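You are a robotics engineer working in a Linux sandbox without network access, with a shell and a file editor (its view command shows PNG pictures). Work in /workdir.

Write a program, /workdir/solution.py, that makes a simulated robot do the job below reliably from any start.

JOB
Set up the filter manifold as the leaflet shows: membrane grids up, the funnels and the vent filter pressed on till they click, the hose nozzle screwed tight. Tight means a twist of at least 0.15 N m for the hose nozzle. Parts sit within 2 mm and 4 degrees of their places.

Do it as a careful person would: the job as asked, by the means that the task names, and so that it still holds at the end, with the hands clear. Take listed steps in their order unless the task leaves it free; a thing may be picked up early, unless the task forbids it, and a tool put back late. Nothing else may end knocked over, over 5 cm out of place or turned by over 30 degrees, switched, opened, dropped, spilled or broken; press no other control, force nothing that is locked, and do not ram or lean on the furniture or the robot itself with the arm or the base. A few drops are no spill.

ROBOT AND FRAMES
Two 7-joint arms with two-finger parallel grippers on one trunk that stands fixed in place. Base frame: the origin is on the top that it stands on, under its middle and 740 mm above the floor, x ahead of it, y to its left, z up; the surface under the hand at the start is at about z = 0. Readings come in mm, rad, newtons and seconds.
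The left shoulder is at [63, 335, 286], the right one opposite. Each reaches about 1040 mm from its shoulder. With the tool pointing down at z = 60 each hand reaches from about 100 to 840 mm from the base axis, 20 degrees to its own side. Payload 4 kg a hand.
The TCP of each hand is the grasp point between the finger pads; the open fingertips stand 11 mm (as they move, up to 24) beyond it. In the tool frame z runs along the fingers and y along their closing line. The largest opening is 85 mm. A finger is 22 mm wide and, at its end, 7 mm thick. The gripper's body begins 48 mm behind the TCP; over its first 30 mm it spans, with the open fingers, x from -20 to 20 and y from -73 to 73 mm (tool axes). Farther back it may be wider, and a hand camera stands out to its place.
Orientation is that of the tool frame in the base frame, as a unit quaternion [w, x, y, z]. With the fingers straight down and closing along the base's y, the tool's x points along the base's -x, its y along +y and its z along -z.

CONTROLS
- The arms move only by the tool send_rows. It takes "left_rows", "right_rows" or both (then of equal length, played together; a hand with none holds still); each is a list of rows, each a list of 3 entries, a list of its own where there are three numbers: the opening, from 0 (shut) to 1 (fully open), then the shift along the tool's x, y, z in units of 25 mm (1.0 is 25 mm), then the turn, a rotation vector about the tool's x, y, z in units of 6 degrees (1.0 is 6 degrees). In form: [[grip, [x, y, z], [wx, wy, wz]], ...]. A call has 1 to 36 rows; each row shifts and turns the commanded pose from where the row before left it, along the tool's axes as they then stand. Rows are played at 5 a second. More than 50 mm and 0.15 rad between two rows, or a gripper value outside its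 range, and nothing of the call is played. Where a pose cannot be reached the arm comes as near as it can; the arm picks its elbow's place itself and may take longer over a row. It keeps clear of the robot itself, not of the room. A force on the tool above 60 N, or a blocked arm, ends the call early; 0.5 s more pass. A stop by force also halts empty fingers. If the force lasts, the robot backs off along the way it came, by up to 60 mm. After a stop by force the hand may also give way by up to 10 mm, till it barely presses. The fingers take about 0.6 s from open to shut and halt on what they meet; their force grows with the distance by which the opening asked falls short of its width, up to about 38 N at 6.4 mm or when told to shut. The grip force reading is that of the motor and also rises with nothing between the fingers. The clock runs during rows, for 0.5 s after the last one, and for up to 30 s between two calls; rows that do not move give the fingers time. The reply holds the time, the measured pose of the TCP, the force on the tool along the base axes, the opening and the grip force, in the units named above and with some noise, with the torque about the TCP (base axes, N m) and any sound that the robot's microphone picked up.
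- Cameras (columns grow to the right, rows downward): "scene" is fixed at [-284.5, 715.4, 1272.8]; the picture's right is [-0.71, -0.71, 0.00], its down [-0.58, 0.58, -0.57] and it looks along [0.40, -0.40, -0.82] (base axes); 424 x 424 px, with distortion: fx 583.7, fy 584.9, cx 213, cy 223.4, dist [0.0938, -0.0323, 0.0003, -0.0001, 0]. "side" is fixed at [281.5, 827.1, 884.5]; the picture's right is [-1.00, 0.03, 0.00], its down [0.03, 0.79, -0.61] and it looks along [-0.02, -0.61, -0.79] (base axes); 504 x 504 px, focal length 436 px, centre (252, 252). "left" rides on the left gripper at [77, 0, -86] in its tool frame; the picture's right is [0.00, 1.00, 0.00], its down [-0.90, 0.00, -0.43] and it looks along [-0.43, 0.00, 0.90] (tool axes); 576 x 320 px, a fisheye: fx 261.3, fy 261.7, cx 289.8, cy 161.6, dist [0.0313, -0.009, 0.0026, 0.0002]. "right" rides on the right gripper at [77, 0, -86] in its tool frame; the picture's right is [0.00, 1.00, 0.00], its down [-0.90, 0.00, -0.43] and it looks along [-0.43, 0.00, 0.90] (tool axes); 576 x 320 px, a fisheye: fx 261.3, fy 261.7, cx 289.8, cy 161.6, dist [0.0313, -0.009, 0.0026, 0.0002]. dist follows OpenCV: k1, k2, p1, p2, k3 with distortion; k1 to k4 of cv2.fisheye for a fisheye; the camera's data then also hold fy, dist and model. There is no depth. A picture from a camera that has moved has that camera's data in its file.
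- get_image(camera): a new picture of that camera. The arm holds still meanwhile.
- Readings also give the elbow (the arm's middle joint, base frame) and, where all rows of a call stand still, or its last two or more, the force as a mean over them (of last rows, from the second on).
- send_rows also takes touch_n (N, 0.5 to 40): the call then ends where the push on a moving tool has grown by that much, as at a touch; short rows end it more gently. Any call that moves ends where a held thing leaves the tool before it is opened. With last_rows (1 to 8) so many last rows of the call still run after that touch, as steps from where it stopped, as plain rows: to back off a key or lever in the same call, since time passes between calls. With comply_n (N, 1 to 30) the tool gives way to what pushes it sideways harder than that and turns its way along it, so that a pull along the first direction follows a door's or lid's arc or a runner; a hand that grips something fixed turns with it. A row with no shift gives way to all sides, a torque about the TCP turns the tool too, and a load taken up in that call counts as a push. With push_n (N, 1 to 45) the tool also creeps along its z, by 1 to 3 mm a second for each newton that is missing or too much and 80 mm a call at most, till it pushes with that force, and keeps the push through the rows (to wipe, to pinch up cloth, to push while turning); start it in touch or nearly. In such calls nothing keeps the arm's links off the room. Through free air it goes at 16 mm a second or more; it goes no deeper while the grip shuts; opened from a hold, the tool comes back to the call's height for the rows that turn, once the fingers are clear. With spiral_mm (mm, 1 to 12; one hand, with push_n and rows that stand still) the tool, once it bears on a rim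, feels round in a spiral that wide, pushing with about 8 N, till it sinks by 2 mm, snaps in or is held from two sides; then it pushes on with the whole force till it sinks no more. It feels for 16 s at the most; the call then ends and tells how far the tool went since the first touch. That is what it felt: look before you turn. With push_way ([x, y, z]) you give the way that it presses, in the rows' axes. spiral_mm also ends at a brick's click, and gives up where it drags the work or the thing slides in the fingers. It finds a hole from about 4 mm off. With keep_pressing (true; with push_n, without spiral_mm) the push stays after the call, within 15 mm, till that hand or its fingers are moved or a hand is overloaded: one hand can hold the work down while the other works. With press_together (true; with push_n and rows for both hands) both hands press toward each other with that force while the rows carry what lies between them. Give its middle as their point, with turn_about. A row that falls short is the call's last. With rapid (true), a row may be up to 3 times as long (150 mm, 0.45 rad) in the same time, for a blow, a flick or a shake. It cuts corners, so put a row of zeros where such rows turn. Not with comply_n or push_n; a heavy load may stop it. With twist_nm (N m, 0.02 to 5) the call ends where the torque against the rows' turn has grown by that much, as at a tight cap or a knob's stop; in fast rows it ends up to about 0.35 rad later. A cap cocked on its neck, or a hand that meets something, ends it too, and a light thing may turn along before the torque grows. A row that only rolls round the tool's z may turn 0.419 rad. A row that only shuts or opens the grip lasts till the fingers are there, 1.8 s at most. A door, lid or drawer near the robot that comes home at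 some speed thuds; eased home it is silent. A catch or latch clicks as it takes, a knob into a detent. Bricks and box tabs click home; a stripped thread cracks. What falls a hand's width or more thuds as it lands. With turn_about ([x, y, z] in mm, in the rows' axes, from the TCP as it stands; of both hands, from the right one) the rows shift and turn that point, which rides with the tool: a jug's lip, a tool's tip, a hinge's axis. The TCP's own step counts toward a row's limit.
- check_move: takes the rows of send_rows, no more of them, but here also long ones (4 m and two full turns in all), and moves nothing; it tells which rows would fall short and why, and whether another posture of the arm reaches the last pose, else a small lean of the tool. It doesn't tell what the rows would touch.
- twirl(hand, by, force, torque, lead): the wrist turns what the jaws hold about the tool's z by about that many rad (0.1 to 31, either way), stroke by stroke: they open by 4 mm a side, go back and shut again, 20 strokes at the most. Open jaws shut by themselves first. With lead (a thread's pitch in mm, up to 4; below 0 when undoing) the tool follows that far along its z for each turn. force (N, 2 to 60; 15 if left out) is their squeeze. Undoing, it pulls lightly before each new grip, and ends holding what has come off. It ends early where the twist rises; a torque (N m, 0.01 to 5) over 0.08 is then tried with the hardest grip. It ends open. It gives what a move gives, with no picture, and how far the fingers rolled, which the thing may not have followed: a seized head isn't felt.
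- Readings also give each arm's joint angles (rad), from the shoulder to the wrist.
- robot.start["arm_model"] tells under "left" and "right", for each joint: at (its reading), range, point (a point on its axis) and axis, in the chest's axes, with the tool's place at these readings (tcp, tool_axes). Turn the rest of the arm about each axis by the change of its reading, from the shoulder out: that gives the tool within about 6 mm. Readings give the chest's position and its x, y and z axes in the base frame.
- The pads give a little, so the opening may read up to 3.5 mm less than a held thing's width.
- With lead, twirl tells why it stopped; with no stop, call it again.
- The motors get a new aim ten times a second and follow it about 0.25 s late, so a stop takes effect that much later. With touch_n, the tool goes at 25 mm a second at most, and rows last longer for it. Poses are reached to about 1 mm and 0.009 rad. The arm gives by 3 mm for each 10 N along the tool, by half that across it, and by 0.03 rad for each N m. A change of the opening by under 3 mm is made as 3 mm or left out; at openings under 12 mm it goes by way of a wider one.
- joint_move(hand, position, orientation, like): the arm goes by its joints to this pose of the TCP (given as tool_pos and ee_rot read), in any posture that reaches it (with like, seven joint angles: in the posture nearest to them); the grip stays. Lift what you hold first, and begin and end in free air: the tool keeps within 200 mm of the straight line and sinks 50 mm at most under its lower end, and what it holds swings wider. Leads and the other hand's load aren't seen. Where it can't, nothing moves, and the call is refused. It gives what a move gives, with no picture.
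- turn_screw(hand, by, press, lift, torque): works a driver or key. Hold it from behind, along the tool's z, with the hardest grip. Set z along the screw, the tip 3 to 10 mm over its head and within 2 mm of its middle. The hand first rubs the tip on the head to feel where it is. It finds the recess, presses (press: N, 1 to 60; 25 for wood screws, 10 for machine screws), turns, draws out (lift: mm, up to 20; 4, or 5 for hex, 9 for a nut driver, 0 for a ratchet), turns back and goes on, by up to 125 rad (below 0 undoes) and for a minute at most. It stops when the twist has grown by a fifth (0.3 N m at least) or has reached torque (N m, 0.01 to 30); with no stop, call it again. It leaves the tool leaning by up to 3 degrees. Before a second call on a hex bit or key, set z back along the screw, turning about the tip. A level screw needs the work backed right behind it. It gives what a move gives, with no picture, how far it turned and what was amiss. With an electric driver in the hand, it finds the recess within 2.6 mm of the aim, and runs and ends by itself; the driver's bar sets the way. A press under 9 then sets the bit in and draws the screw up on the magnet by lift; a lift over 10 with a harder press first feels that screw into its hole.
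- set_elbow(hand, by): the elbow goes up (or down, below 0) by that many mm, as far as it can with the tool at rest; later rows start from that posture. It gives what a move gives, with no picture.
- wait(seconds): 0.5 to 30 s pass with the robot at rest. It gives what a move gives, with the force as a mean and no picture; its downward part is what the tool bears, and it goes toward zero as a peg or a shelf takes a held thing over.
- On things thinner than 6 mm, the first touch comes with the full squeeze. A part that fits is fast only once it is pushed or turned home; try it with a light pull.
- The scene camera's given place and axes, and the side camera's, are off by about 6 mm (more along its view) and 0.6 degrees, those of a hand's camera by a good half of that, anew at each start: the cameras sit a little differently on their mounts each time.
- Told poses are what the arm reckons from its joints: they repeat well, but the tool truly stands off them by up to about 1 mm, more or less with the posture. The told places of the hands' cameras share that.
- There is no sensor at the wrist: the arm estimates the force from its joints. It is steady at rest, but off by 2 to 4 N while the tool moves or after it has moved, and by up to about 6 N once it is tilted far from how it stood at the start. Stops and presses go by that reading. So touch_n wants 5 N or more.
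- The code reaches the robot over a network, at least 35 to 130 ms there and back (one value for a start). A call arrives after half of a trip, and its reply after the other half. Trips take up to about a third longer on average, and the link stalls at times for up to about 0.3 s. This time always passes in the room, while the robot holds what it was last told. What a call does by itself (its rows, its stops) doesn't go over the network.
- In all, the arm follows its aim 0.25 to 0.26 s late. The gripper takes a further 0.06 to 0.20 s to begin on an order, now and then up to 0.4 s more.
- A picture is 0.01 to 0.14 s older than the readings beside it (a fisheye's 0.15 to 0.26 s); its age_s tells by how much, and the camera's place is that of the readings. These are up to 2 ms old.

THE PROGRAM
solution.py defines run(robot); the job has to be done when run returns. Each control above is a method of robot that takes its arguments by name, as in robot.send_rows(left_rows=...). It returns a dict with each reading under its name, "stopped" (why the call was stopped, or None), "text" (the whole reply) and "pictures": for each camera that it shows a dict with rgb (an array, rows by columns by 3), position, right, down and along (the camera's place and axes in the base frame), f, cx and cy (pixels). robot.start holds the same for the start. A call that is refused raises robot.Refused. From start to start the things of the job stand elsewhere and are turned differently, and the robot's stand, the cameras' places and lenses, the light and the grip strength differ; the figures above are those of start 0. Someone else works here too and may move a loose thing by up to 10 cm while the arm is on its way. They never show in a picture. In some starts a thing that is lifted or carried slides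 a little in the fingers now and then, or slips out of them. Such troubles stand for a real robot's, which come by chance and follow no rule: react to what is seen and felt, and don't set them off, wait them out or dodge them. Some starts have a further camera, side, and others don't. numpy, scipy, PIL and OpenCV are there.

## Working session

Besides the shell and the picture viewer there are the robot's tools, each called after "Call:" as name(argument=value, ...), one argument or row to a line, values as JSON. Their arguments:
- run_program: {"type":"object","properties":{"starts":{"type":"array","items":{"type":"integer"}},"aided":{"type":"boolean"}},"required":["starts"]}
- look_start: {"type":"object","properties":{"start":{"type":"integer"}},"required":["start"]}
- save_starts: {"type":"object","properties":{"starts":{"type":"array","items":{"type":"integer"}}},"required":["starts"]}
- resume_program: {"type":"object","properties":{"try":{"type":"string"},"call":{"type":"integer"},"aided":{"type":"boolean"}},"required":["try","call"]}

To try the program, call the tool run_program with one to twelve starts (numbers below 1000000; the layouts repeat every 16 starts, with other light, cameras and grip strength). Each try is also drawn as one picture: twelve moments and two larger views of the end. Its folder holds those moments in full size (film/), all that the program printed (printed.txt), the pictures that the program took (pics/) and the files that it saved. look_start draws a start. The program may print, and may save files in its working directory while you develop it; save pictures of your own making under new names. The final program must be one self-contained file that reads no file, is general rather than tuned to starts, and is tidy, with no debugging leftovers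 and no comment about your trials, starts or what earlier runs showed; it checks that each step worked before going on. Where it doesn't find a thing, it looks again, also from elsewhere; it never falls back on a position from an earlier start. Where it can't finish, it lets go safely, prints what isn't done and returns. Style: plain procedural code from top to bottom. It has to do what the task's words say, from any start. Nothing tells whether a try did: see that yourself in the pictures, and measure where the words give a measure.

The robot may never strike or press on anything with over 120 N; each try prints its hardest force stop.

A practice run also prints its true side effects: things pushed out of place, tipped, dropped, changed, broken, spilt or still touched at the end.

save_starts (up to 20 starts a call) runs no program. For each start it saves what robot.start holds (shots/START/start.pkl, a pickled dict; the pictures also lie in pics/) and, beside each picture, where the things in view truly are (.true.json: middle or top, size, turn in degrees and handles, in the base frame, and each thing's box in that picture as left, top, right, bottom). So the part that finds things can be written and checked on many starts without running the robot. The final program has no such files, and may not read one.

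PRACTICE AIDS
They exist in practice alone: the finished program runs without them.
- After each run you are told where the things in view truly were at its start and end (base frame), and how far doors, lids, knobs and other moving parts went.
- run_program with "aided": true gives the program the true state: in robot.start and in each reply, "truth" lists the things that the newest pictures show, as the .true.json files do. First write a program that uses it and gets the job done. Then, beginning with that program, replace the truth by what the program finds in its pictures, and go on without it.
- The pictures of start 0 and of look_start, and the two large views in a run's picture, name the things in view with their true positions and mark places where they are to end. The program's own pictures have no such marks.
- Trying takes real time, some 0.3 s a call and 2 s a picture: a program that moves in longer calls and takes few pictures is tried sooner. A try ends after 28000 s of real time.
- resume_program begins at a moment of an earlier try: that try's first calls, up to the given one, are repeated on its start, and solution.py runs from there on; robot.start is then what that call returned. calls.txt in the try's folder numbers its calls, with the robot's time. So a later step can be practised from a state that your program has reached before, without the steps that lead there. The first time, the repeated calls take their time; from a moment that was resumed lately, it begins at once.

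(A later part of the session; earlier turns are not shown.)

```bash
cd /workdir/dev; ls -la; wc -l *.py; cat build.sh; cat a_head.py
```

```text
total 216
drwxr-xr-x 2 agent agent  4096 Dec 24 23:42 .
drwxr-xr-x 9 agent agent  4096 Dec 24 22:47 ..
-rw-r--r-- 1 agent agent  6366 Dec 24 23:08 a_head.py
-rw-r--r-- 1 agent agent  6063 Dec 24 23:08 b_motion.py
-rw-r--r-- 1 agent agent  1311 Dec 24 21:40 ba0.py
-rw-r--r-- 1 agent agent  4482 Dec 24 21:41 ba1.py
-rw-r--r-- 1 agent agent  5273 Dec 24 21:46 ba2.py
-rwxr-xr-x 1 agent agent   319 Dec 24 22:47 build.sh
-rw-r--r-- 1 agent agent  9535 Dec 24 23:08 c_vision.py
-rw-r--r-- 1 agent agent  3685 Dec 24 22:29 cal.pkl
-rw-r--r-- 1 agent agent  1072 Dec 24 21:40 cam0.py
-rw-r--r-- 1 agent agent  1399 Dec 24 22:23 col.py
-rw-r--r-- 1 agent agent  1991 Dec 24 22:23 common.py
-rw-r--r-- 1 agent agent  6450 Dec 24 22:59 d_find.py
-rw-r--r-- 1 agent agent  1063 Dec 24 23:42 digest.py
-rw-r--r-- 1 agent agent  7713 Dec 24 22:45 e_plan.py
-rw-r--r-- 1 agent agent   451 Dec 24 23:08 ed.py
-rw-r--r-- 1 agent agent 17553 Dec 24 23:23 f_job.py
-rw-r--r-- 1 agent agent  2030 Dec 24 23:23 hook.py
-rw-r--r-- 1 agent agent  1171 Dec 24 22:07 lay.py
-rw-r--r-- 1 agent agent  1898 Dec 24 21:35 lib0.py
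-rw-r--r-- 1 agent agent  5872 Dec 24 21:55 lib1.py
-rw-r--r-- 1 agent agent   818 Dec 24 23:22 sh.py
-rw-r--r-- 1 agent agent   822 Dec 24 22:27 t1.py
-rw-r--r-- 1 agent agent  1228 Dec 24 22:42 t10.py
-rw-r--r-- 1 agent agent  1013 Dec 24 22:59 t11.py
-rw-r--r-- 1 agent agent   716 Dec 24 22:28 t2.py
-rw-r--r-- 1 agent agent  2464 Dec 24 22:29 t3.py
-rw-r--r-- 1 agent agent   876 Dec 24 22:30 t4.py
-rw-r--r-- 1 agent agent   340 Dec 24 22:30 t5.py
-rw-r--r-- 1 agent agent  1125 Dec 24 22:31 t6.py
-rw-r--r-- 1 agent agent   968 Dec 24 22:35 t7.py
-rw-r--r-- 1 agent agent   591 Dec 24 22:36 t8.py
-rw-r--r-- 1 agent agent  1428 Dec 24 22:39 t9.py
-rw-r--r-- 1 agent agent  4300 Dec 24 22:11 t_survey.py
-rw-r--r-- 1 agent agent  5212 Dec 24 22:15 t_survey2.py
-rw-r--r-- 1 agent agent  2112 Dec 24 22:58 vt.py
-rw-r--r-- 1 agent agent  1072 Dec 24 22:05 walls.py
-rw-r--r-- 1 agent agent  1096 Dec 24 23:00 x_screw.py
   134 a_head.py
   145 b_motion.py
    28 ba0.py
    75 ba1.py
    74 ba2.py
   173 c_vision.py
    20 cam0.py
    17 col.py
    33 common.py
   134 d_find.py
    23 digest.py
   144 e_plan.py
     8 ed.py
   398 f_job.py
    43 hook.py
    20 lay.py
    40 lib0.py
   102 lib1.py
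    11 sh.py
    17 t1.py
    17 t10.py
    18 t11.py
    14 t2.py
    38 t3.py
    15 t4.py
     6 t5.py
    16 t6.py
    15 t7.py
     9 t8.py
    19 t9.py
    85 t_survey.py
    97 t_survey2.py
    31 vt.py
    18 walls.py
    15 x_screw.py
  2052 total
#!/bin/bash
cd /workdir/dev
if [ "$1" = final ]; then cat a_head.py b_motion.py c_vision.py d_find.py e_plan.py f_job.py | grep -v '#D$' > ../solution.py
else cat a_head.py b_motion.py c_vision.py d_find.py e_plan.py f_job.py hook.py $1 > ../solution.py; fi
python3 -m py_compile ../solution.py && wc -l ../solution.py
"""Sets up the filter manifold: hose nozzle, vent filter, bungs, bases, membranes, funnels.

Lengths are in mm and angles in degrees. A tool pose is [x, y, z, yaw, lean, roll]: yaw is the
heading of the hand's camera side, and a positive lean lifts that side. Every part is a body of
revolution, given by its foot (the middle of its underside) and its axis.
"""
from types import SimpleNamespace as Record

import cv2
import numpy as np
from scipy.optimize import least_squares
from scipy.spatial.transform import Rotation

HANDS = ('left', 'right')
OTHER = {'left': 'right', 'right': 'left'}
SIDE = {'left': 1, 'right': -1}
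COLUMN = {'left': np.array([60., 330.]), 'right': np.array([60., -330.])}
UP = np.array([0., 0., 1.])
FLIP = np.diag([1., -1., -1.])
TRAVEL_HEIGHT = 300
HOVER = 55  # height over a grip from which the part is looked at
SPARE = 14  # how much wider than a part the fingers open
STROKE = 45  # turn of one screwing stroke
TWIST = 0.2  # N m to which the hose nozzle is tightened

# outline: the cut through the body as (radius, height); rings: the circles that show as edges;
# tinted: circles that show its colour.
SHAPES = {
    'cup': Record(
        outline=[(0, 85), (12.6, 85), (12.6, 100.5), (14, 102), (18, 102), (18, 78.5), (0, 78.5)],
        rings=[(18, 102), (12.6, 100.5), (18, 78.5)], colour='grey', tinted=[(15.5, 102)]),
    'stud': Record(
        outline=[(0, 79), (5, 79), (5, 68), (11, 68), (11, 58), (0, 58)],
        rings=[(5, 79), (11, 68)], colour='grey', tinted=[(3, 79), (8, 68)]),
    'socket': Record(
        outline=[(0, 63), (4.2, 63), (4.2, 74.5), (5.5, 76), (9.2, 76), (9.2, 58), (0, 58)],
        rings=[(9.2, 76), (4.3, 74.5)], colour='grey', tinted=[(7, 76)]),
    'hose nozzle': Record(
        outline=[(0, 30), (3.3, 30), (3.3, 42), (5.2, 42), (5.5, 20), (14, 16), (14, 0), (0, 0)],
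        rings=[(14, 16), (14, 0), (5.2, 42), (3.3, 42)], colour='yellow', tinted=[(10, 8), (3, 27)]),
    'vent filter': Record(
        outline=[(0, 45), (3.3, 45), (3.3, 29), (19, 27), (19, 17), (3.3, 15), (3.3, 0), (0, 0)],
        rings=[(19, 27), (19, 17), (3.3, 45)], colour='yellow', tinted=[(16, 22)]),
    'bung': Record(
        outline=[(4.7, 0), (4.7, 29), (5.5, 30), (17.4, 30), (17.4, 15), (11.7, 15), (11.3, 0)],
        rings=[(17.4, 30), (5.1, 29.4), (17.3, 15.2), (11.3, 0), (4.7, 0)], colour='red', tinted=[(14, 22), (9, 7)]),
    'filter base': Record(
        outline=[(0, 43), (21, 43), (21, 46), (23.9, 46), (23.9, 32), (4, 32), (4, 0), (0, 0)],
        rings=[(23.8, 46), (21, 45.8), (23.9, 32), (3.2, 43.4)], colour='white', tinted=[(20, 39), (10, 39)]),
    'membrane': Record(
        outline=[(0, 6), (20, 6), (20, 0), (0, 0)],
        rings=[(20, 6), (20, 0)], colour='white', tinted=[(17, 3), (8, 3)]),
    'funnel': Record(
        outline=[(0, 10.3), (27.3, 10.3), (28.5, 68), (27.1, 0), (0, 0)],
        rings=[(28.5, 68), (26.6, 68), (27.1, 0), (27.2, 10), (17.8, 10.3)], colour='grey', tinted=[(23, 20), (23, 45)]),
}

# width: across the gripped band; band: the heights of that band; low: the lowest place for a
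# fingertip; stands: the foot's height where the part is laid out; entry, bears and seat: the foot's
# height where it passes its support's rim, where it comes to bear and where it is home; lean: the
# most that the tool may lean against its axis; clear: the least score that counts as seeing it.
PARTS = {
    'hose nozzle': Record(width=28, band=(0, 16), low=2, stands=0, entry=79, bears=73, seat=68, lean=48, clear=0.4),
    'vent filter': Record(width=38, band=(17, 27), low=15, stands=5, entry=76, bears=64, seat=63, lean=48, clear=0.4),
    'bung': Record(width=35, band=(15, 30), low=17, stands=0, entry=102, bears=86, seat=86, lean=48, clear=0.4),
    'filter base': Record(width=48, band=(32, 46), low=27, stands=5, entry=116, bears=88, seat=88, lean=48, clear=0.5),
    'membrane': Record(width=40, band=(0, 6), low=2, stands=22, entry=134, bears=131, seat=131, lean=8, clear=0.7),
    'funnel': Record(width=57, band=(42, 68), low=42, stands=0, entry=137, bears=128.5, seat=127, lean=48, clear=0.33),
}
STAND_TOPS = {'vent filter': 18, 'filter base': 26, 'membrane': 22}

# Ports go by their distance from the manifold's middle toward the vent.
PORTS = {-165: 'stud', -100: 'cup', 0: 'cup', 100: 'cup', 165: 'socket'}
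STACKS = {'stud': ['hose nozzle'], 'socket': ['vent filter'], 'cup': ['bung', 'filter base', 'membrane', 'funnel']}

# Places (x, y, yaw) from which the left hand looks over its side of the table, in rounds; the right hand mirrors them.
LOOKOUTS = [[(300, 110, 0), (300, 330, 0), (270, 540, 0)],
            [(130, 600, 70), (430, 480, 20), (230, 150, -70)],
            [(400, 0, -30), (400, 280, 120), (330, 660, 40)]]

job = Record()


# ---------------------------------------------------------------- geometry

def wrap(angle):
    return (angle + 180) % 360 - 180


def unit(vector):
    return vector / (np.linalg.norm(vector, axis=-1, keepdims=True) + 1e-12)


def heading(angle):
    return np.stack([np.cos(np.radians(angle)), np.sin(np.radians(angle)), 0 * np.asarray(angle)], -1)


def angle_between(a, b):
    return np.degrees(np.arccos(np.clip(a @ b, -1, 1)))


def grid(*ranges):
    return np.stack(np.meshgrid(*ranges, indexing='ij'), -1).reshape(-1, len(ranges)).astype(float)


def frame_of(axis):
    """The base axes, tipped the shortest way till their z lies along the given axis."""
    hinge = unit(np.cross(UP, axis) + [1e-7, 0, 0])
    return Rotation.from_rotvec(hinge * angle_between(axis, UP), degrees=True).as_matrix()


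def circles(rings, count):
    spokes = heading(np.arange(count) * 360 / count)
    return np.vstack([radius * spokes + height * UP for radius, height in rings])


def axes_of(pose):
    angles = np.asarray(pose, float)[..., 3:] * [1, -1, 1]
    return Rotation.from_euler('ZYX', angles, degrees=True).as_matrix() @ FLIP


def pose_of(place, axes):
    angles = Rotation.from_matrix(axes @ FLIP).as_euler('ZYX', degrees=True) * [1, -1, 1]
    return np.concatenate([place, angles], -1)


def bearing(hand, place):
    offset = np.asarray(place)[..., :2] - COLUMN[hand]
    return np.degrees(np.arctan2(offset[..., 1], offset[..., 0]))


def fingertip(width):
    """How far the fingertips stand beyond the TCP at this opening."""
    return np.sqrt(57.15 ** 2 - (width / 2 - 4.9) ** 2) - 32
```

```bash
cd /workdir/dev; cat b_motion.py c_vision.py
```

```text
# ---------------------------------------------------------------- moving

def reading(hand, name):
    return np.array(job.reply[f'{hand}_{name}'], float)


def tool_pose(hand):
    axes = Rotation.from_quat(np.roll(reading(hand, 'ee_rot'), -1)).as_matrix()
    return pose_of(reading(hand, 'tool_pos'), axes)


def shifted(pose, shift):
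    return pose + np.concatenate([shift, 0 * shift], -1)


def gap_to(hand, goal):
    gap = goal - tool_pose(hand)
    return np.append(gap[:3], wrap(gap[3:]))


def still_rows(hand, count):
    return [[job.opening[hand] / 85, [0, 0, 0], [0, 0, 0]]] * count


def rows_through(hand, poses, step, turn=7):
    """Rows that follow the line through the poses, in steps of at most so many mm and degrees."""
    change = np.diff(poses, axis=0)
    effort = np.maximum(np.linalg.norm(change[:, :3], axis=1) / step, np.linalg.norm(change[:, 3:], axis=1) / turn)
    total = np.append(0, np.cumsum(effort + 1e-9))
    marks = np.linspace(0, total[-1], int(total[-1]) + 2)
    poses = np.stack([np.interp(marks, total, column) for column in np.transpose(poses)], 1)
    axes = axes_of(poses)
    shifts = np.einsum('nij,ni->nj', axes[:-1], np.diff(poses[:, :3], axis=0)) / 25
    turns = Rotation.from_matrix(axes[:-1].transpose(0, 2, 1) @ axes[1:]).as_rotvec(degrees=True) / 6
    return [[job.opening[hand] / 85, shift.tolist(), turn.tolist()] for shift, turn in zip(shifts, turns)]


def rows_to(hand, goals, step, turn=7):
    poses = np.vstack([tool_pose(hand), goals])
    poses[:, 3:] = np.unwrap(poses[:, 3:], period=360, axis=0)
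    return rows_through(hand, poses, step, turn)


def send(hand, rows, **options):
    """Plays the rows; gives why they were stopped, or None."""
    for first in range(0, len(rows), 36):
        job.reply = job.robot.send_rows(**{f'{hand}_rows': rows[first:first + 36]}, **options)
        job.clicked |= any(sound in job.reply['text'] for sound in ('snap', 'click'))
        if job.reply['stopped']:
            break
    return job.reply['stopped']


def move(hand, goals, step=20, **options):
    return send(hand, rows_to(hand, goals, step) + still_rows(hand, 1), **options)


def settle(hand, goal):
    """Goes to the pose and works off what the joints leave of the way."""
    stopped = move(hand, goal, 10)
    for _ in range(5):
        gap = gap_to(hand, goal)
        if stopped or (np.hypot(gap[0], gap[1]) < 0.35 and abs(gap[2]) < 0.6 and np.abs(gap[4:]).max() < 0.5):
            break
        stopped = move(hand, tool_pose(hand) + 0.6 * gap)
    return stopped


def set_opening(hand, width):
    job.opening[hand] = float(np.clip(width, 0, 85))
    send(hand, still_rows(hand, 2))


def natural_joints(hand, poses):
    """The joint angles that reach the poses with the elbow at its highest, and the arm's span."""
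    axes = axes_of(poses)
    wrist = poses[..., :3] - 309.5 * axes[..., 2]
    out, rise = np.linalg.norm(wrist[..., :2] - COLUMN[hand], axis=-1), wrist[..., 2] - 286
    span = np.hypot(out, rise)
    elbow = np.degrees(np.arccos(np.clip((span ** 2 - 421 ** 2 - 314 ** 2) / (2 * 421 * 314), -1, 1)))
    inner = np.arccos(np.clip((span ** 2 + 421 ** 2 - 314 ** 2) / (2 * 421 * span), -1, 1))
    shoulder, swing = np.degrees(np.arctan2(out, rise) - inner), bearing(hand, wrist)
    forearm = Rotation.from_euler('ZY', np.stack([swing, shoulder + elbow], -1), degrees=True).as_matrix()
    rest = np.swapaxes(forearm, -1, -2) @ axes * [-1, -1, 1]
    first, bend, roll = np.degrees([np.arctan2(rest[..., 1, 2], rest[..., 0, 2]), np.arccos(rest[..., 2, 2].clip(-1, 1)),
                                    np.arctan2(rest[..., 2, 1], -rest[..., 2, 0])])
    side = SIDE[hand]
    return np.stack([-side * swing, shoulder, 0 * swing, elbow, side * first, bend, side * roll], -1), span


def raise_elbow(hand):
    """Turning the tool swings the elbow aside; this brings it back up."""
    highest = 286 + 421 * np.cos(np.radians(natural_joints(hand, tool_pose(hand))[0][1]))
    sag = highest - reading(hand, 'elbow')[2]
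    if sag > 25:
        job.reply = job.robot.set_elbow(hand=hand, by=float(sag - 5))


def crossing(hand, start, goal):
    """Poses from start to goal that keep off the columns and the mast and don't wind the wrist up."""
    goal, joints = np.array(goal, float), np.degrees(reading(hand, 'joint angles'))
    wound = -SIDE[hand] * (joints[4] + joints[6])
    wound += wrap(start[3] - bearing(hand, start) - wound)
    goal[3] = start[3] - wound - bearing(hand, start) + bearing(hand, goal) + wrap(goal[3] - bearing(hand, goal))
    poses = np.linspace(start, goal, 60)
    for centre in (*COLUMN.values(), np.zeros(2)):
        offset = poses[:, :2] - centre
        gap = np.linalg.norm(offset, axis=1)
        wanted = np.maximum(gap, np.minimum(200, np.linspace(gap[0], gap[-1], len(gap))))
        poses[:, :2] = centre + offset * (wanted / gap)[:, None]
    return poses


def overhead(pose):
    """The way up from a pose near the work: back along the tool, then straight up."""
    axes = axes_of(pose)
    back = np.clip((TRAVEL_HEIGHT - pose[..., 2:3]) / -axes[..., 2, 2:], 0, 140)
    clear = shifted(pose, -back * axes[..., 2])
    return np.stack([clear, shifted(clear, np.maximum(TRAVEL_HEIGHT - clear[..., 2:3], 0) * UP)])


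def travel(hand, goal):
    """Goes up, across and down to the pose; gives why it was stopped, or None."""
    if job.busy == OTHER[hand]:
        park(OTHER[hand])
    job.busy = hand
    start, goal = tool_pose(hand), np.array(goal, float)
    up, down = overhead(start), np.vstack([overhead(goal)[::-1], goal])
    across = crossing(hand, up[-1], down[0])
    down[:, 3] = across[-1, 3]
    stopped = send(hand, rows_through(hand, np.vstack([start, up, across]), 40))
    if not stopped:
        raise_elbow(hand)
        stopped = move(hand, down, 35)
    if not stopped and np.abs(gap_to(hand, goal)).max() > 8:
        return 'fell short'
    return stopped


def park(hand):
    job.busy = None
    travel(hand, [170, SIDE[hand] * 620, 330, SIDE[hand] * 70, 0, 0])
    job.busy = None


# ---------------------------------------------------------------- pictures

def eye_of(view, mount):
    """The camera's place and axes, corrected by the shift and turn of its mount."""
    turn = Rotation.from_rotvec(mount[3:], degrees=True).as_matrix()
    return view.place + view.axes @ mount[:3], view.axes @ turn


def project(view, points, eye=None):
    place, axes = eye or view.eye
    x, y, z = np.moveaxis((points - place) @ axes, -1, 0)
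    radius = np.hypot(x, y) + 1e-9
    angle = np.arctan2(radius, z)
    scale = angle * np.polyval(view.lens, angle * angle) / radius
    return np.stack([x * scale, y * scale], -1) * view.focal + view.centre


def sample(layer, pixels):
    """Values of a picture layer; whatever lies outside takes the value of the border."""
    rows = np.clip(np.rint(pixels[..., 1]), 0, layer.shape[0] - 1).astype(int)
    columns = np.clip(np.rint(pixels[..., 0]), 0, layer.shape[1] - 1).astype(int)
    return layer[rows, columns]


def ramp(value, low, high):
    return np.clip((value - low) / (high - low), 0, 1)


def without(view, bodies, margin):
    """The view with the convex bodies (sets of points) masked out."""
    hidden = np.zeros(view.free.shape, np.uint8)
    for body in bodies:
        hull = cv2.convexHull(np.rint(project(view, body)).astype(np.int32))
        cv2.fillConvexPoly(hidden, hull, 1)
    hidden = cv2.dilate(hidden, np.ones((2 * margin + 1, 2 * margin + 1), np.uint8))
    return Record(**{**vars(view), 'free': view.free & (hidden == 0)})


def view_of(picture, hand, pose, width):
    """A picture with its camera, its edge directions, its colour cues and the fingers masked out."""
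    rgb = picture['rgb'].astype(np.float32)
    blueness = (rgb[..., 2] - rgb[..., 0]) / (rgb[..., 2] + rgb[..., 0] + 10)
    table = (blueness > 0.06) & (blueness < 0.25) & (rgb[..., 1] > 75)
    rgb /= np.median(rgb[table], axis=0) if table.sum() > 5000 else np.float32([115, 140, 160])
    rgb = cv2.GaussianBlur(rgb, (0, 0), 0.5)
    dx, dy = (cv2.Sobel(rgb, -1, *order, scale=1 / 8) for order in ((1, 0), (0, 1)))
    xx, yy, xy = (cv2.GaussianBlur(product.sum(2), (0, 0), 0.7) for product in (dx * dx, dy * dy, dx * dy))
    directions = np.stack([xx - yy, 2 * xy], -1) / (xx + yy + 0.05 ** 2)[..., None]
    red, green, blue = np.moveaxis(rgb + 0.05, -1, 0)
    pale = ramp(red / blue, 1.9, 1.6)
    cues = {'red': ramp(red / green, 1.7, 2.0),
            'yellow': ramp(green / blue, 1.5, 2.0) * ramp(red / green, 1.9, 1.7),
            'white': pale * ramp(red / blue, 1.1, 1.2) * ramp(green, 0.7, 1.1),
            'grey': pale * ramp(red / blue, 1.02, 1.12)}
    rows, columns = np.indices(red.shape)
    free = np.hypot(columns - picture['cx'], rows - picture['cy']) < 275
    free[:3] = free[-3:] = False
    axes = Rotation.from_matrix(np.array([picture[name] for name in ('right', 'down', 'along')]).T)
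    view = Record(hand=hand, pose=pose, width=width, rgb=rgb, directions=directions, cues=cues, free=free,
                  place=np.array(picture['position'], float), axes=axes.as_matrix(),
                  lens=np.append(np.array(picture['dist'])[::-1], 1),
                  focal=np.array([picture['f'], picture['fy']]), centre=np.array([picture['cx'], picture['cy']]))
    view.eye = eye_of(view, job.mount[hand])
    half, tip = width / 2, fingertip(width)
    pad = np.vstack([grid([-11.5, 11.5], [half, half + 8], [tip]),
                     grid([-11.5, 11.5], [half, half + 17], [tip - 20, tip - 38])])
    links = np.vstack([grid([-19, 17], [half + 5, half + 34], [tip - 40]), grid([-19, 17], [8, half + 34], [-50])])
    bodies = [body * [1, side, 1] for body in (pad, links) for side in (1, -1)]
    bodies.append(grid([-20, 20], [-40, 0, 40], [-48, -70]))
    return without(view, [pose[:3] + body @ axes_of(pose).T for body in bodies], 2)


def look(hand):
    picture = job.robot.get_image(camera=hand)['pictures'][hand]
    return view_of(picture, hand, tool_pose(hand), float(reading(hand, 'grip_width')))


# ---------------------------------------------------------------- fitting shapes to pictures

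def edges_of(view, kind, foot, axis):
    """Points on the edges of a body that face the camera, from its foot, and their normals in the picture."""
    shape, frame = SHAPES[kind], frame_of(axis)
    eye = (view.eye[0] - foot) @ frame
    points, tangents = [], []
    for radius, height in shape.rings:
        spokes = heading(np.linspace(0, 360, int(8 + 1.8 * radius), endpoint=False))
        points.append(radius * spokes + height * UP)
        tangents.append(np.cross(UP, spokes))
    for (r0, z0), (r1, z1) in zip(shape.outline, np.roll(shape.outline, -1, axis=0)):
        if z0 - z1 > 5 and min(r0, r1) > 0:
            cosine = (r0 - (r1 - r0) / (z1 - z0) * (z0 - eye[2])) / (np.hypot(eye[0], eye[1]) + 1e-6)
            for side in (1, -1) if abs(cosine) < 0.8 else ():
                spoke = heading(np.degrees(np.arctan2(eye[1], eye[0]) + side * np.arccos(cosine)))
                start, end = r0 * spoke + z0 * UP, r1 * spoke + z1 * UP
                points.append(np.linspace(start, end, 2 + int((z0 - z1) / 4))[1:-1])
                tangents.append(np.tile(unit(end - start), (len(points[-1]), 1)))
    points, tangents = np.vstack(points), np.vstack(tangents)
    solid = np.zeros((500, 200), np.uint8)
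    cv2.fillPoly(solid, [np.rint(4 * (np.array(shape.outline) + [0, 2])).astype(np.int32)], 1)
    solid = cv2.erode(solid, np.ones((3, 3), np.uint8))
    rays = points[:, None] + unit(eye - points)[:, None] * np.arange(1.5, 80, 0.8)[:, None]
    seen = ~sample(solid, 4 * np.stack([np.hypot(rays[..., 0], rays[..., 1]), rays[..., 2] + 2], -1)).any(1)
    points, tangents = points[seen] @ frame.T, tangents[seen] @ frame.T
    along = unit(project(view, foot + points + 0.1 * tangents) - project(view, foot + points))
    return points, along[:, ::-1] * [1, -1]


def edge_match(views, kind, feet, axis):
    """How well the body's edges show in the views, for each of these nearby feet (0 to 1)."""
    total = count = least = 0
    for view in views:
        points, normals = edges_of(view, kind, feet.mean(0), axis)
        pixels = project(view, feet[:, None] + points)
        free = sample(view.free, pixels)
        wanted = np.stack([normals[:, 0] ** 2 - normals[:, 1] ** 2, 2 * normals[:, 0] * normals[:, 1]], -1)
        total = total + ((sample(view.directions, pixels) * wanted).sum(2) * free).sum(1)
        count = count + free.sum(1)
        least += 0.5 * len(points)
    return total / np.maximum(count, least)


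def match(views, kind, feet, axis):
    """The edge match, lowered where the body's colour doesn't show."""
    shape = SHAPES[kind]
    tinted = circles(shape.tinted, 12) @ frame_of(axis).T
    total = count = 0
    for view in views:
        pixels = project(view, feet[:, None] + tinted)
        free = sample(view.free, pixels)
        total, count = total + (sample(view.cues[shape.colour], pixels) * free).sum(1), count + free.sum(1)
    enough = 0.5 if shape.colour == 'grey' else 0.8
    return edge_match(views, kind, feet, axis) * ramp(total / np.maximum(count, 1), 0, enough)


def refine(views, kind, foot, axis, shifts, turns=()):
    """Moves the body onto the nearest edges. Shifts and turns are the ways it may move, each as
    long as its likely size. Gives the foot, the axis and the share of its edges that were met."""
    ways = np.array([[*way, 0, 0, 0] for way in shifts] + [[0, 0, 0, *np.radians(way)] for way in turns])
    middle = np.mean([height for _, height in SHAPES[kind].rings])
    moved, share = np.zeros(len(ways)), 0
    for reach in (2.5, 2, 1.5, 1, 0.8):
        slopes, misses, clear = [], [], []
        for view in views:
            points, normals = edges_of(view, kind, foot, axis)
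            pixels = project(view, foot + points)
            free = sample(view.free, pixels)
            if not free.any():
                continue
            points, normals, pixels = points[free], normals[free], pixels[free]
            steps = np.arange(-45, 46) / 10
            lines = (pixels[:, None] + normals[:, None] * steps[:, None]).astype(np.float32)
            values = cv2.remap(view.rgb, lines[..., 0], lines[..., 1], cv2.INTER_CUBIC)
            contrast = np.linalg.norm(values[:, 10:] - values[:, :-10], axis=2)
            peaks = contrast[:, 1:-1] * (contrast[:, 1:-1] >= np.maximum(contrast[:, :-2], contrast[:, 2:]))
            best = (peaks * np.exp(-0.5 * (steps[6:-6] / reach) ** 2)).argmax(1)
            miss, strength = steps[6:-6][best], peaks[np.arange(len(best)), best]
            motions = ways[:, None, :3] + np.cross(ways[:, None, 3:], points - middle * axis)
            slopes.append(((project(view, foot + points + 0.01 * motions) - pixels) * normals).sum(2).T / 0.01)
            misses.append(miss)
            clear.append(ramp(strength, 0.03, 0.1))
        if not slopes:
            break
        slopes, misses, clear = np.vstack(slopes), np.concatenate(misses), np.concatenate(clear)
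        weights = clear / (1 + (misses / (0.6 * reach)) ** 2) ** 2
        step = np.linalg.solve(slopes.T @ (slopes * weights[:, None]) + np.eye(len(ways)),
                               slopes.T @ (weights * misses) - moved)
        moved += step
        turned = Rotation.from_rotvec(step @ ways[:, 3:]).apply(axis)
        foot, axis = foot + step @ ways[:, :3] + middle * (axis - turned), turned
        share = clear @ ramp(np.abs(misses), 1.4, 0.6) / max(len(clear), 15)
    return foot, axis, share
```

```bash
cd /workdir/dev; cat d_find.py e_plan.py
```

```text
# ---------------------------------------------------------------- finding things

def middle_of(kind):
    return np.mean([height for _, height in SHAPES[kind].tinted])


def nearest_views(views, place, count):
    """The nearest views in which neither the fingers nor an arm's column hide this place."""
    usable = []
    for view in views:
        ray = np.linspace(place, view.place, 20)
        hidden = any((np.linalg.norm(ray[:, :2] - column, axis=1) < 50).any() for column in COLUMN.values())
        if not hidden and sample(view.free, project(view, place + circles([(15, 0)], 6))).sum() >= 5:
            usable.append(view)
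    return sorted(usable, key=lambda view: np.linalg.norm(view.place - place))[:count]


def coloured_patches(views, kind, height):
    """Middles of the 30 mm squares of the table over which the colour of this kind shows."""
    xs, ys = np.arange(-57, 600, 6), np.arange(-837, 840, 6)
    places = grid(xs, ys, [height])
    total = weight = 0
    for view in views:
        pixels = project(view, places)
        counts = sample(view.free, pixels) / np.linalg.norm(places - view.place, axis=1) ** 2
        total, weight = total + counts * sample(view.cues[SHAPES[kind].colour], pixels), weight + counts
    level = cv2.blur((total / (weight + 1e-9)).reshape(len(xs), len(ys)), (3, 3))
    level = level.reshape(-1, 5, len(ys) // 5, 5).max(axis=(1, 3))
    return grid(xs[2::5], ys[2::5], [height])[level.ravel() > 0.45]


def best_near(views, kind, foot, axis, reach, step):
    """The best matching foot within a level square round the given one, and its score."""
    offsets = np.arange(-reach, reach + 0.01, step)
    feet = foot + grid(offsets, offsets, [0])
    scores = match(views, kind, feet, axis)
    return scores.max(), feet[scores.argmax()]


def find_all(views, kind, rests, patches, view_count):
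    """Things of this kind over the patches, the clearest first. A rest is an axis and a foot height."""
    found = []
    for patch in patches:
        near = nearest_views(views, patch, view_count)
        for axis, height in rests if near else ():
            foot = np.append((patch - middle_of(kind) * axis)[:2], height)
            score, foot = best_near(near, kind, foot, axis, 15, 2)
            found.append(Record(kind=kind, foot=foot, axis=axis, score=score))
    kept = []
    for thing in sorted(found, key=lambda thing: -thing.score):
        if thing.score > 0.15 and all(np.linalg.norm(centre_of(thing) - centre_of(other)) > 25 for other in kept):
            kept.append(thing)
    return kept


def centre_of(thing):
    return thing.foot + middle_of(thing.kind) * thing.axis


def port_place(offset, manifold=None):
    """Where a port stands on the table, by its distance from the manifold's middle toward the vent."""
    x, y, angle = job.manifold if manifold is None else manifold
    return np.array([x, y, 0]) + np.multiply.outer(offset, heading(angle))


def find_manifold(views):
    """The manifold's x, y and heading, from three cups in a row 100 mm apart; None if there are none."""
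    cups = find_all(views, 'cup', [(UP, 0)], coloured_patches(views, 'cup', 102), 1)[:12]
    best, manifold = 0.9, None
    for first in cups:
        for last in cups:
            span, middle = last.foot - first.foot, (last.foot + first.foot) / 2
            if abs(np.linalg.norm(span) - 200) < 14 and span[1] > 0:
                score = first.score + last.score + max(
                    cup.score * (np.linalg.norm(cup.foot - middle) < 10) for cup in cups)
                if score > best:
                    best, manifold = score, np.append(middle[:2], np.degrees(np.arctan2(span[1], span[0])))
    return manifold


def calibrate(hand, views):
    """Fits the camera's mount and the manifold to the cups in the views; says whether they agree."""
    for reach in (14, 5, 3):
        sightings = []
        for view in views:
            for offset in (-100, 0, 100):
                top = port_place(offset) + 102 * UP
                if nearest_views([view], top, 1) and angle_between(unit(view.place - top), UP) < 52:
                    _, foot = best_near([view], 'cup', port_place(offset), UP, reach, 1)
                    foot, _, share = refine([view], 'cup', foot, UP, np.diag([5, 5, reach / 2]))
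                    if share > 0.45:
                        sightings.append((view, offset, project(view, foot + 102 * UP)))
        if len(sightings) < 6:
            return False

        def misses(values):
            errors = [(project(view, port_place(offset, values[6:]) + 102 * UP, eye_of(view, values[:6])) - pixel)
                      * np.linalg.norm(view.place - port_place(offset) - 102 * UP) / view.focal
                      for view, offset, pixel in sightings]
            return np.concatenate([*errors, values[:6] / [16, 16, 16, 1, 1, 1]])

        fit = least_squares(misses, np.concatenate([job.mount[hand], job.manifold]), loss='soft_l1', f_scale=0.7)
        job.mount[hand], job.manifold = fit.x[:6], fit.x[6:]
        for view in views:
            view.eye = eye_of(view, job.mount[hand])
    return np.median(np.abs(fit.fun[:-6])) < 0.7


def leaflet_frame(leaflet):
    """The middle of the leaflet's front edge, and its axes: backward, along that edge, up."""
    return np.append(leaflet[:2], 0), np.stack([heading(leaflet[2]), heading(leaflet[2] + 90), UP], 1)


def find_leaflet(views):
    """The x and y of the middle of the leaflet's front edge, and the heading of its slope."""
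    paper = grid([8, 30, 60], np.linspace(-200, 200, 7), [0])
    paper[:, 2] = 1.38 * paper[:, 0]
    beside = np.vstack([grid([-10], np.linspace(-200, 200, 7), [0]), grid([0], [-225, 225], [0])])
    places = grid(np.arange(330, 560, 8), np.arange(-480, 481, 16), [0])
    best, leaflet = -np.inf, None
    for angle in range(-24, 25, 3):
        points = places[:, None] + np.vstack([paper, beside]) @ leaflet_frame([0, 0, angle])[1].T
        total = count = 0
        for view in views:
            pixels = project(view, points)
            free = sample(view.free, pixels)
            total, count = total + free * (sample(view.cues['white'], pixels) - 0.4), count + free
        level = total / np.maximum(count, 1)
        scores = level[:, :len(paper)].sum(1) - 2 * level[:, len(paper):].sum(1)
        if scores.max() > best:
            best, leaflet = scores.max(), np.append(places[scores.argmax(), :2], angle)
    return leaflet


# ---------------------------------------------------------------- choosing grips

def hand_spheres(width):
    """The hand as spheres (x, y, z, radius) in the tool frame, open round a part of this width."""
    half, tip = width / 2 + SPARE / 2, fingertip(width)
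    finger = np.vstack([grid([-11, 0, 11], [width / 2, half + 7], tip - np.arange(0, 38, 12), [0]),
                        grid([-4, 4], [half + 7], [tip - 26], [8]), grid([-4, 4], [half + 18], [tip - 48], [15]),
                        grid([0], [20, 0.4 * half + 37], [-68], [22])])
    body = [(0, 0, -105, 43), (-32, 0, -100, 28), (77, 0, -86, 22), (50, 0, -110, 24), (55, 22, -165, 36),
            (55, -22, -165, 36), *((0, 0, -back, 50) for back in range(150, 320, 40))]
    return np.vstack([finger, finger * [1, -1, 1, 1], body])


def box_distance(points, low, high):
    outside = np.maximum(np.array(low) - points, points - np.array(high))
    return np.linalg.norm(np.maximum(outside, 0), axis=-1) + np.minimum(outside.max(-1), 0)


def post_distance(points, centre, radius, bottom, top):
    across = np.stack([np.linalg.norm(points[..., :2] - centre[:2], axis=-1), points[..., 2]], -1)
    return box_distance(across, [-radius, bottom], [radius, top])


def thing_distance(points, thing):
    outline = np.array(SHAPES[thing.kind].outline)
    solid = np.ones((220, 80), np.uint8)
    cv2.fillPoly(solid, [np.rint(outline + [0, 50]).astype(np.int32)], 0)
    local = (points - thing.foot) @ frame_of(thing.axis)
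    cut = np.stack([np.hypot(local[..., 0], local[..., 1]), local[..., 2] + 50], -1)
    return sample(cv2.distanceTransform(solid, cv2.DIST_L2, 5), cut) + box_distance(cut, [0, 0], [79, 219]).clip(0)


def leaflet_distance(points):
    corner, axes = leaflet_frame(job.leaflet)
    local = (points - corner) @ axes
    slope = 0.59 * local[..., 2] - 0.81 * local[..., 0]
    return np.maximum(slope, box_distance(local, [0, -220, 0], [200, 220, 270])) - 5


def fixture_distances(points):
    """Distances from the points to the arms' columns, the camera mast and the leaflet."""
    for column in COLUMN.values():
        yield np.minimum(post_distance(points, column, 50, -50, 900), post_distance(points, column, 68, 215, 350))
    yield np.min([post_distance(points, np.zeros(2), 53, -50, 88), post_distance(points, np.zeros(2), 22, 0, 1500),
                  box_distance(points, [-150, -30, 85], [76, 30, 112])], axis=0)
    yield leaflet_distance(points)


def bench_distance(points):
    """Distances from the points to the manifold's body and the parts' stands."""
    local = np.abs((points - port_place(0)) @ Rotation.from_euler('z', job.manifold[2], degrees=True).as_matrix())
    return np.min([box_distance(local, [-9, -9, -9], [200, 15, 63]), box_distance(local, [192, -9, -9], [208, 50, 30]),
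                   box_distance(local, [192, -9, -9], [208, 34, 70]),
                   *(post_distance(points, stand, 40, -50, stand[2]) for stand in job.stands)], axis=0)


def way_in(poses, rise):
    """Poses along the way between these grip poses and the travel height."""
    hover = shifted(poses, rise * UP)
    clear, high = overhead(hover)
    return np.stack([poses, (poses + hover) / 2, hover, (hover + clear) / 2, clear, high], 1)


def costs_of(hand, poses, width, rise, ignored):
    """How awkward each grip pose is for the arm and how tight for the hand; infinite where it won't do."""
    costs = np.full(len(poses), np.inf)
    axes = axes_of(poses)
    usable = np.flatnonzero((np.abs(axes[:, 2, 1]) < 0.25) & (axes[:, 2, 2] < -0.45))
    if not len(usable):
        return costs
    ways = way_in(poses[usable], rise)
    joints, span = natural_joints(hand, ways.reshape(-1, 6))
    joints, span = np.abs(joints).reshape(len(ways), -1, 7).max(1), span.reshape(len(ways), -1)
    wound = np.abs(wrap(ways[:, -1, 3] - bearing(hand, ways[:, -1])))
    strain = np.stack([(300 - span.min(1)) / 44, (span.max(1) - 590) / 130, (joints[:, 4] - 50) / 70,
                       (joints[:, 5] - 90) / 22, (joints[:, 6] - 80) / 75, (wound - 80) / 70], 1).clip(0)
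    for refused_hand, refused in job.refused:
        same = (np.linalg.norm(ways[:, 0, :3] - refused[:3], axis=1) < 15) & (
            np.abs(wrap(ways[:, 0, 3:] - refused[3:])) < [25, 6, 6]).all(1)
        strain[same & (refused_hand == hand)] = 2
    fit = strain.max(1) < 1
    if not fit.any():
        return costs
    usable, ways, total = usable[fit], ways[fit], 2 * (strain[fit] ** 2).sum(1)
    spheres = hand_spheres(width)
    turned = spheres[:, :3] @ axes[usable].transpose(0, 2, 1)
    points = ways[:, :, None, :3] + turned[:, None]
    near = [thing for thing in job.things if np.linalg.norm(thing.foot[:2] - poses[0, :2]) < 280
            and not any(thing is other for other in ignored)]
    total[(np.minimum(points[..., 2], bench_distance(points)) - spheres[:, 3]).min(axis=(1, 2)) < 1] = np.inf
    for distances in [*fixture_distances(points), *(thing_distance(points, thing) for thing in near)]:
        room = (distances - spheres[:, 3]).min(axis=(1, 2))
        total += np.where(room < 1, np.inf, 8 * ramp(room, 8, 1) ** 2 + 2 * ramp(room, 25, 5) ** 2)
    costs[usable] = total
    return costs


def grip_on(kind, lean):
    """The tool's pose in the part's frame: the pads cross its axis within the band, at this lean."""
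    part, sine, cosine = PARTS[kind], np.sin(np.radians(lean)), np.cos(np.radians(lean))
    tip_height = part.low + 11 * abs(sine)
    crossing_height = (max(tip_height, part.band[0]) + part.band[1]) / 2
    depth = fingertip(part.width) - (crossing_height - tip_height) / cosine
    return np.array([-depth * sine, 0, crossing_height + depth * cosine, 0, lean, 0])


def poses_for(grip, foot, axis, spins):
    """Where the tool stands for this grip on a part at foot and axis, spun about that axis."""
    frames = frame_of(axis) @ Rotation.from_euler('z', spins, degrees=True).as_matrix()
    return pose_of(foot + frames @ grip[:3], frames @ axes_of(grip))


def best_spin(hand, kind, grip, foot, axis, rise, ignored, stroke=0):
    """The cost and the spin of the best way to hold a part here, with room for a clockwise stroke."""
    spins = np.degrees(np.arctan2(axis[1], axis[0])) + np.arange(0, 360, 15)
    costs = costs_of(hand, poses_for(grip, foot, axis, spins), PARTS[kind].width, rise, ignored)
    costs = np.max([np.roll(costs, steps) for steps in range(stroke // 15 + 1)], axis=0)
    return costs.min(), spins[costs.argmin()]


def best_seating(hand, kind, grip, support):
    part = PARTS[kind]
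    seat = np.append(support.foot[:2], part.bears)
    ignored = [thing for thing in job.things if thing.port == support.port]
    return best_spin(hand, kind, grip, seat, UP, part.entry - part.bears + 45, ignored, STROKE * (kind == 'hose nozzle'))


def plan_fitting(parts, support):
    """The easiest part, hand and grip for fitting one of these parts on the support, or None."""
    kind, plan = parts[0].kind, None
    for hand in HANDS:
        for lean in (0, -4, -8, 8, -16, 16, -24, 24, -32, 32, -40, 40, -48, 48):
            lean_cost = (abs(lean) / 16) ** 1.5 + 0.5 * (lean != 0)
            if abs(lean) > PARTS[kind].lean or (plan and lean_cost > plan.cost):
                continue
            grip = grip_on(kind, lean)
            seat_cost = best_seating(hand, kind, grip, support)[0] + lean_cost
            for part in parts if np.isfinite(seat_cost) else ():
                cost, spin = best_spin(hand, kind, grip, part.foot, part.axis, HOVER, [part])
                if cost + seat_cost < (plan.cost if plan else np.inf):
                    plan = Record(cost=cost + seat_cost, hand=hand, part=part, grip=grip, spin=spin)
    return plan
```

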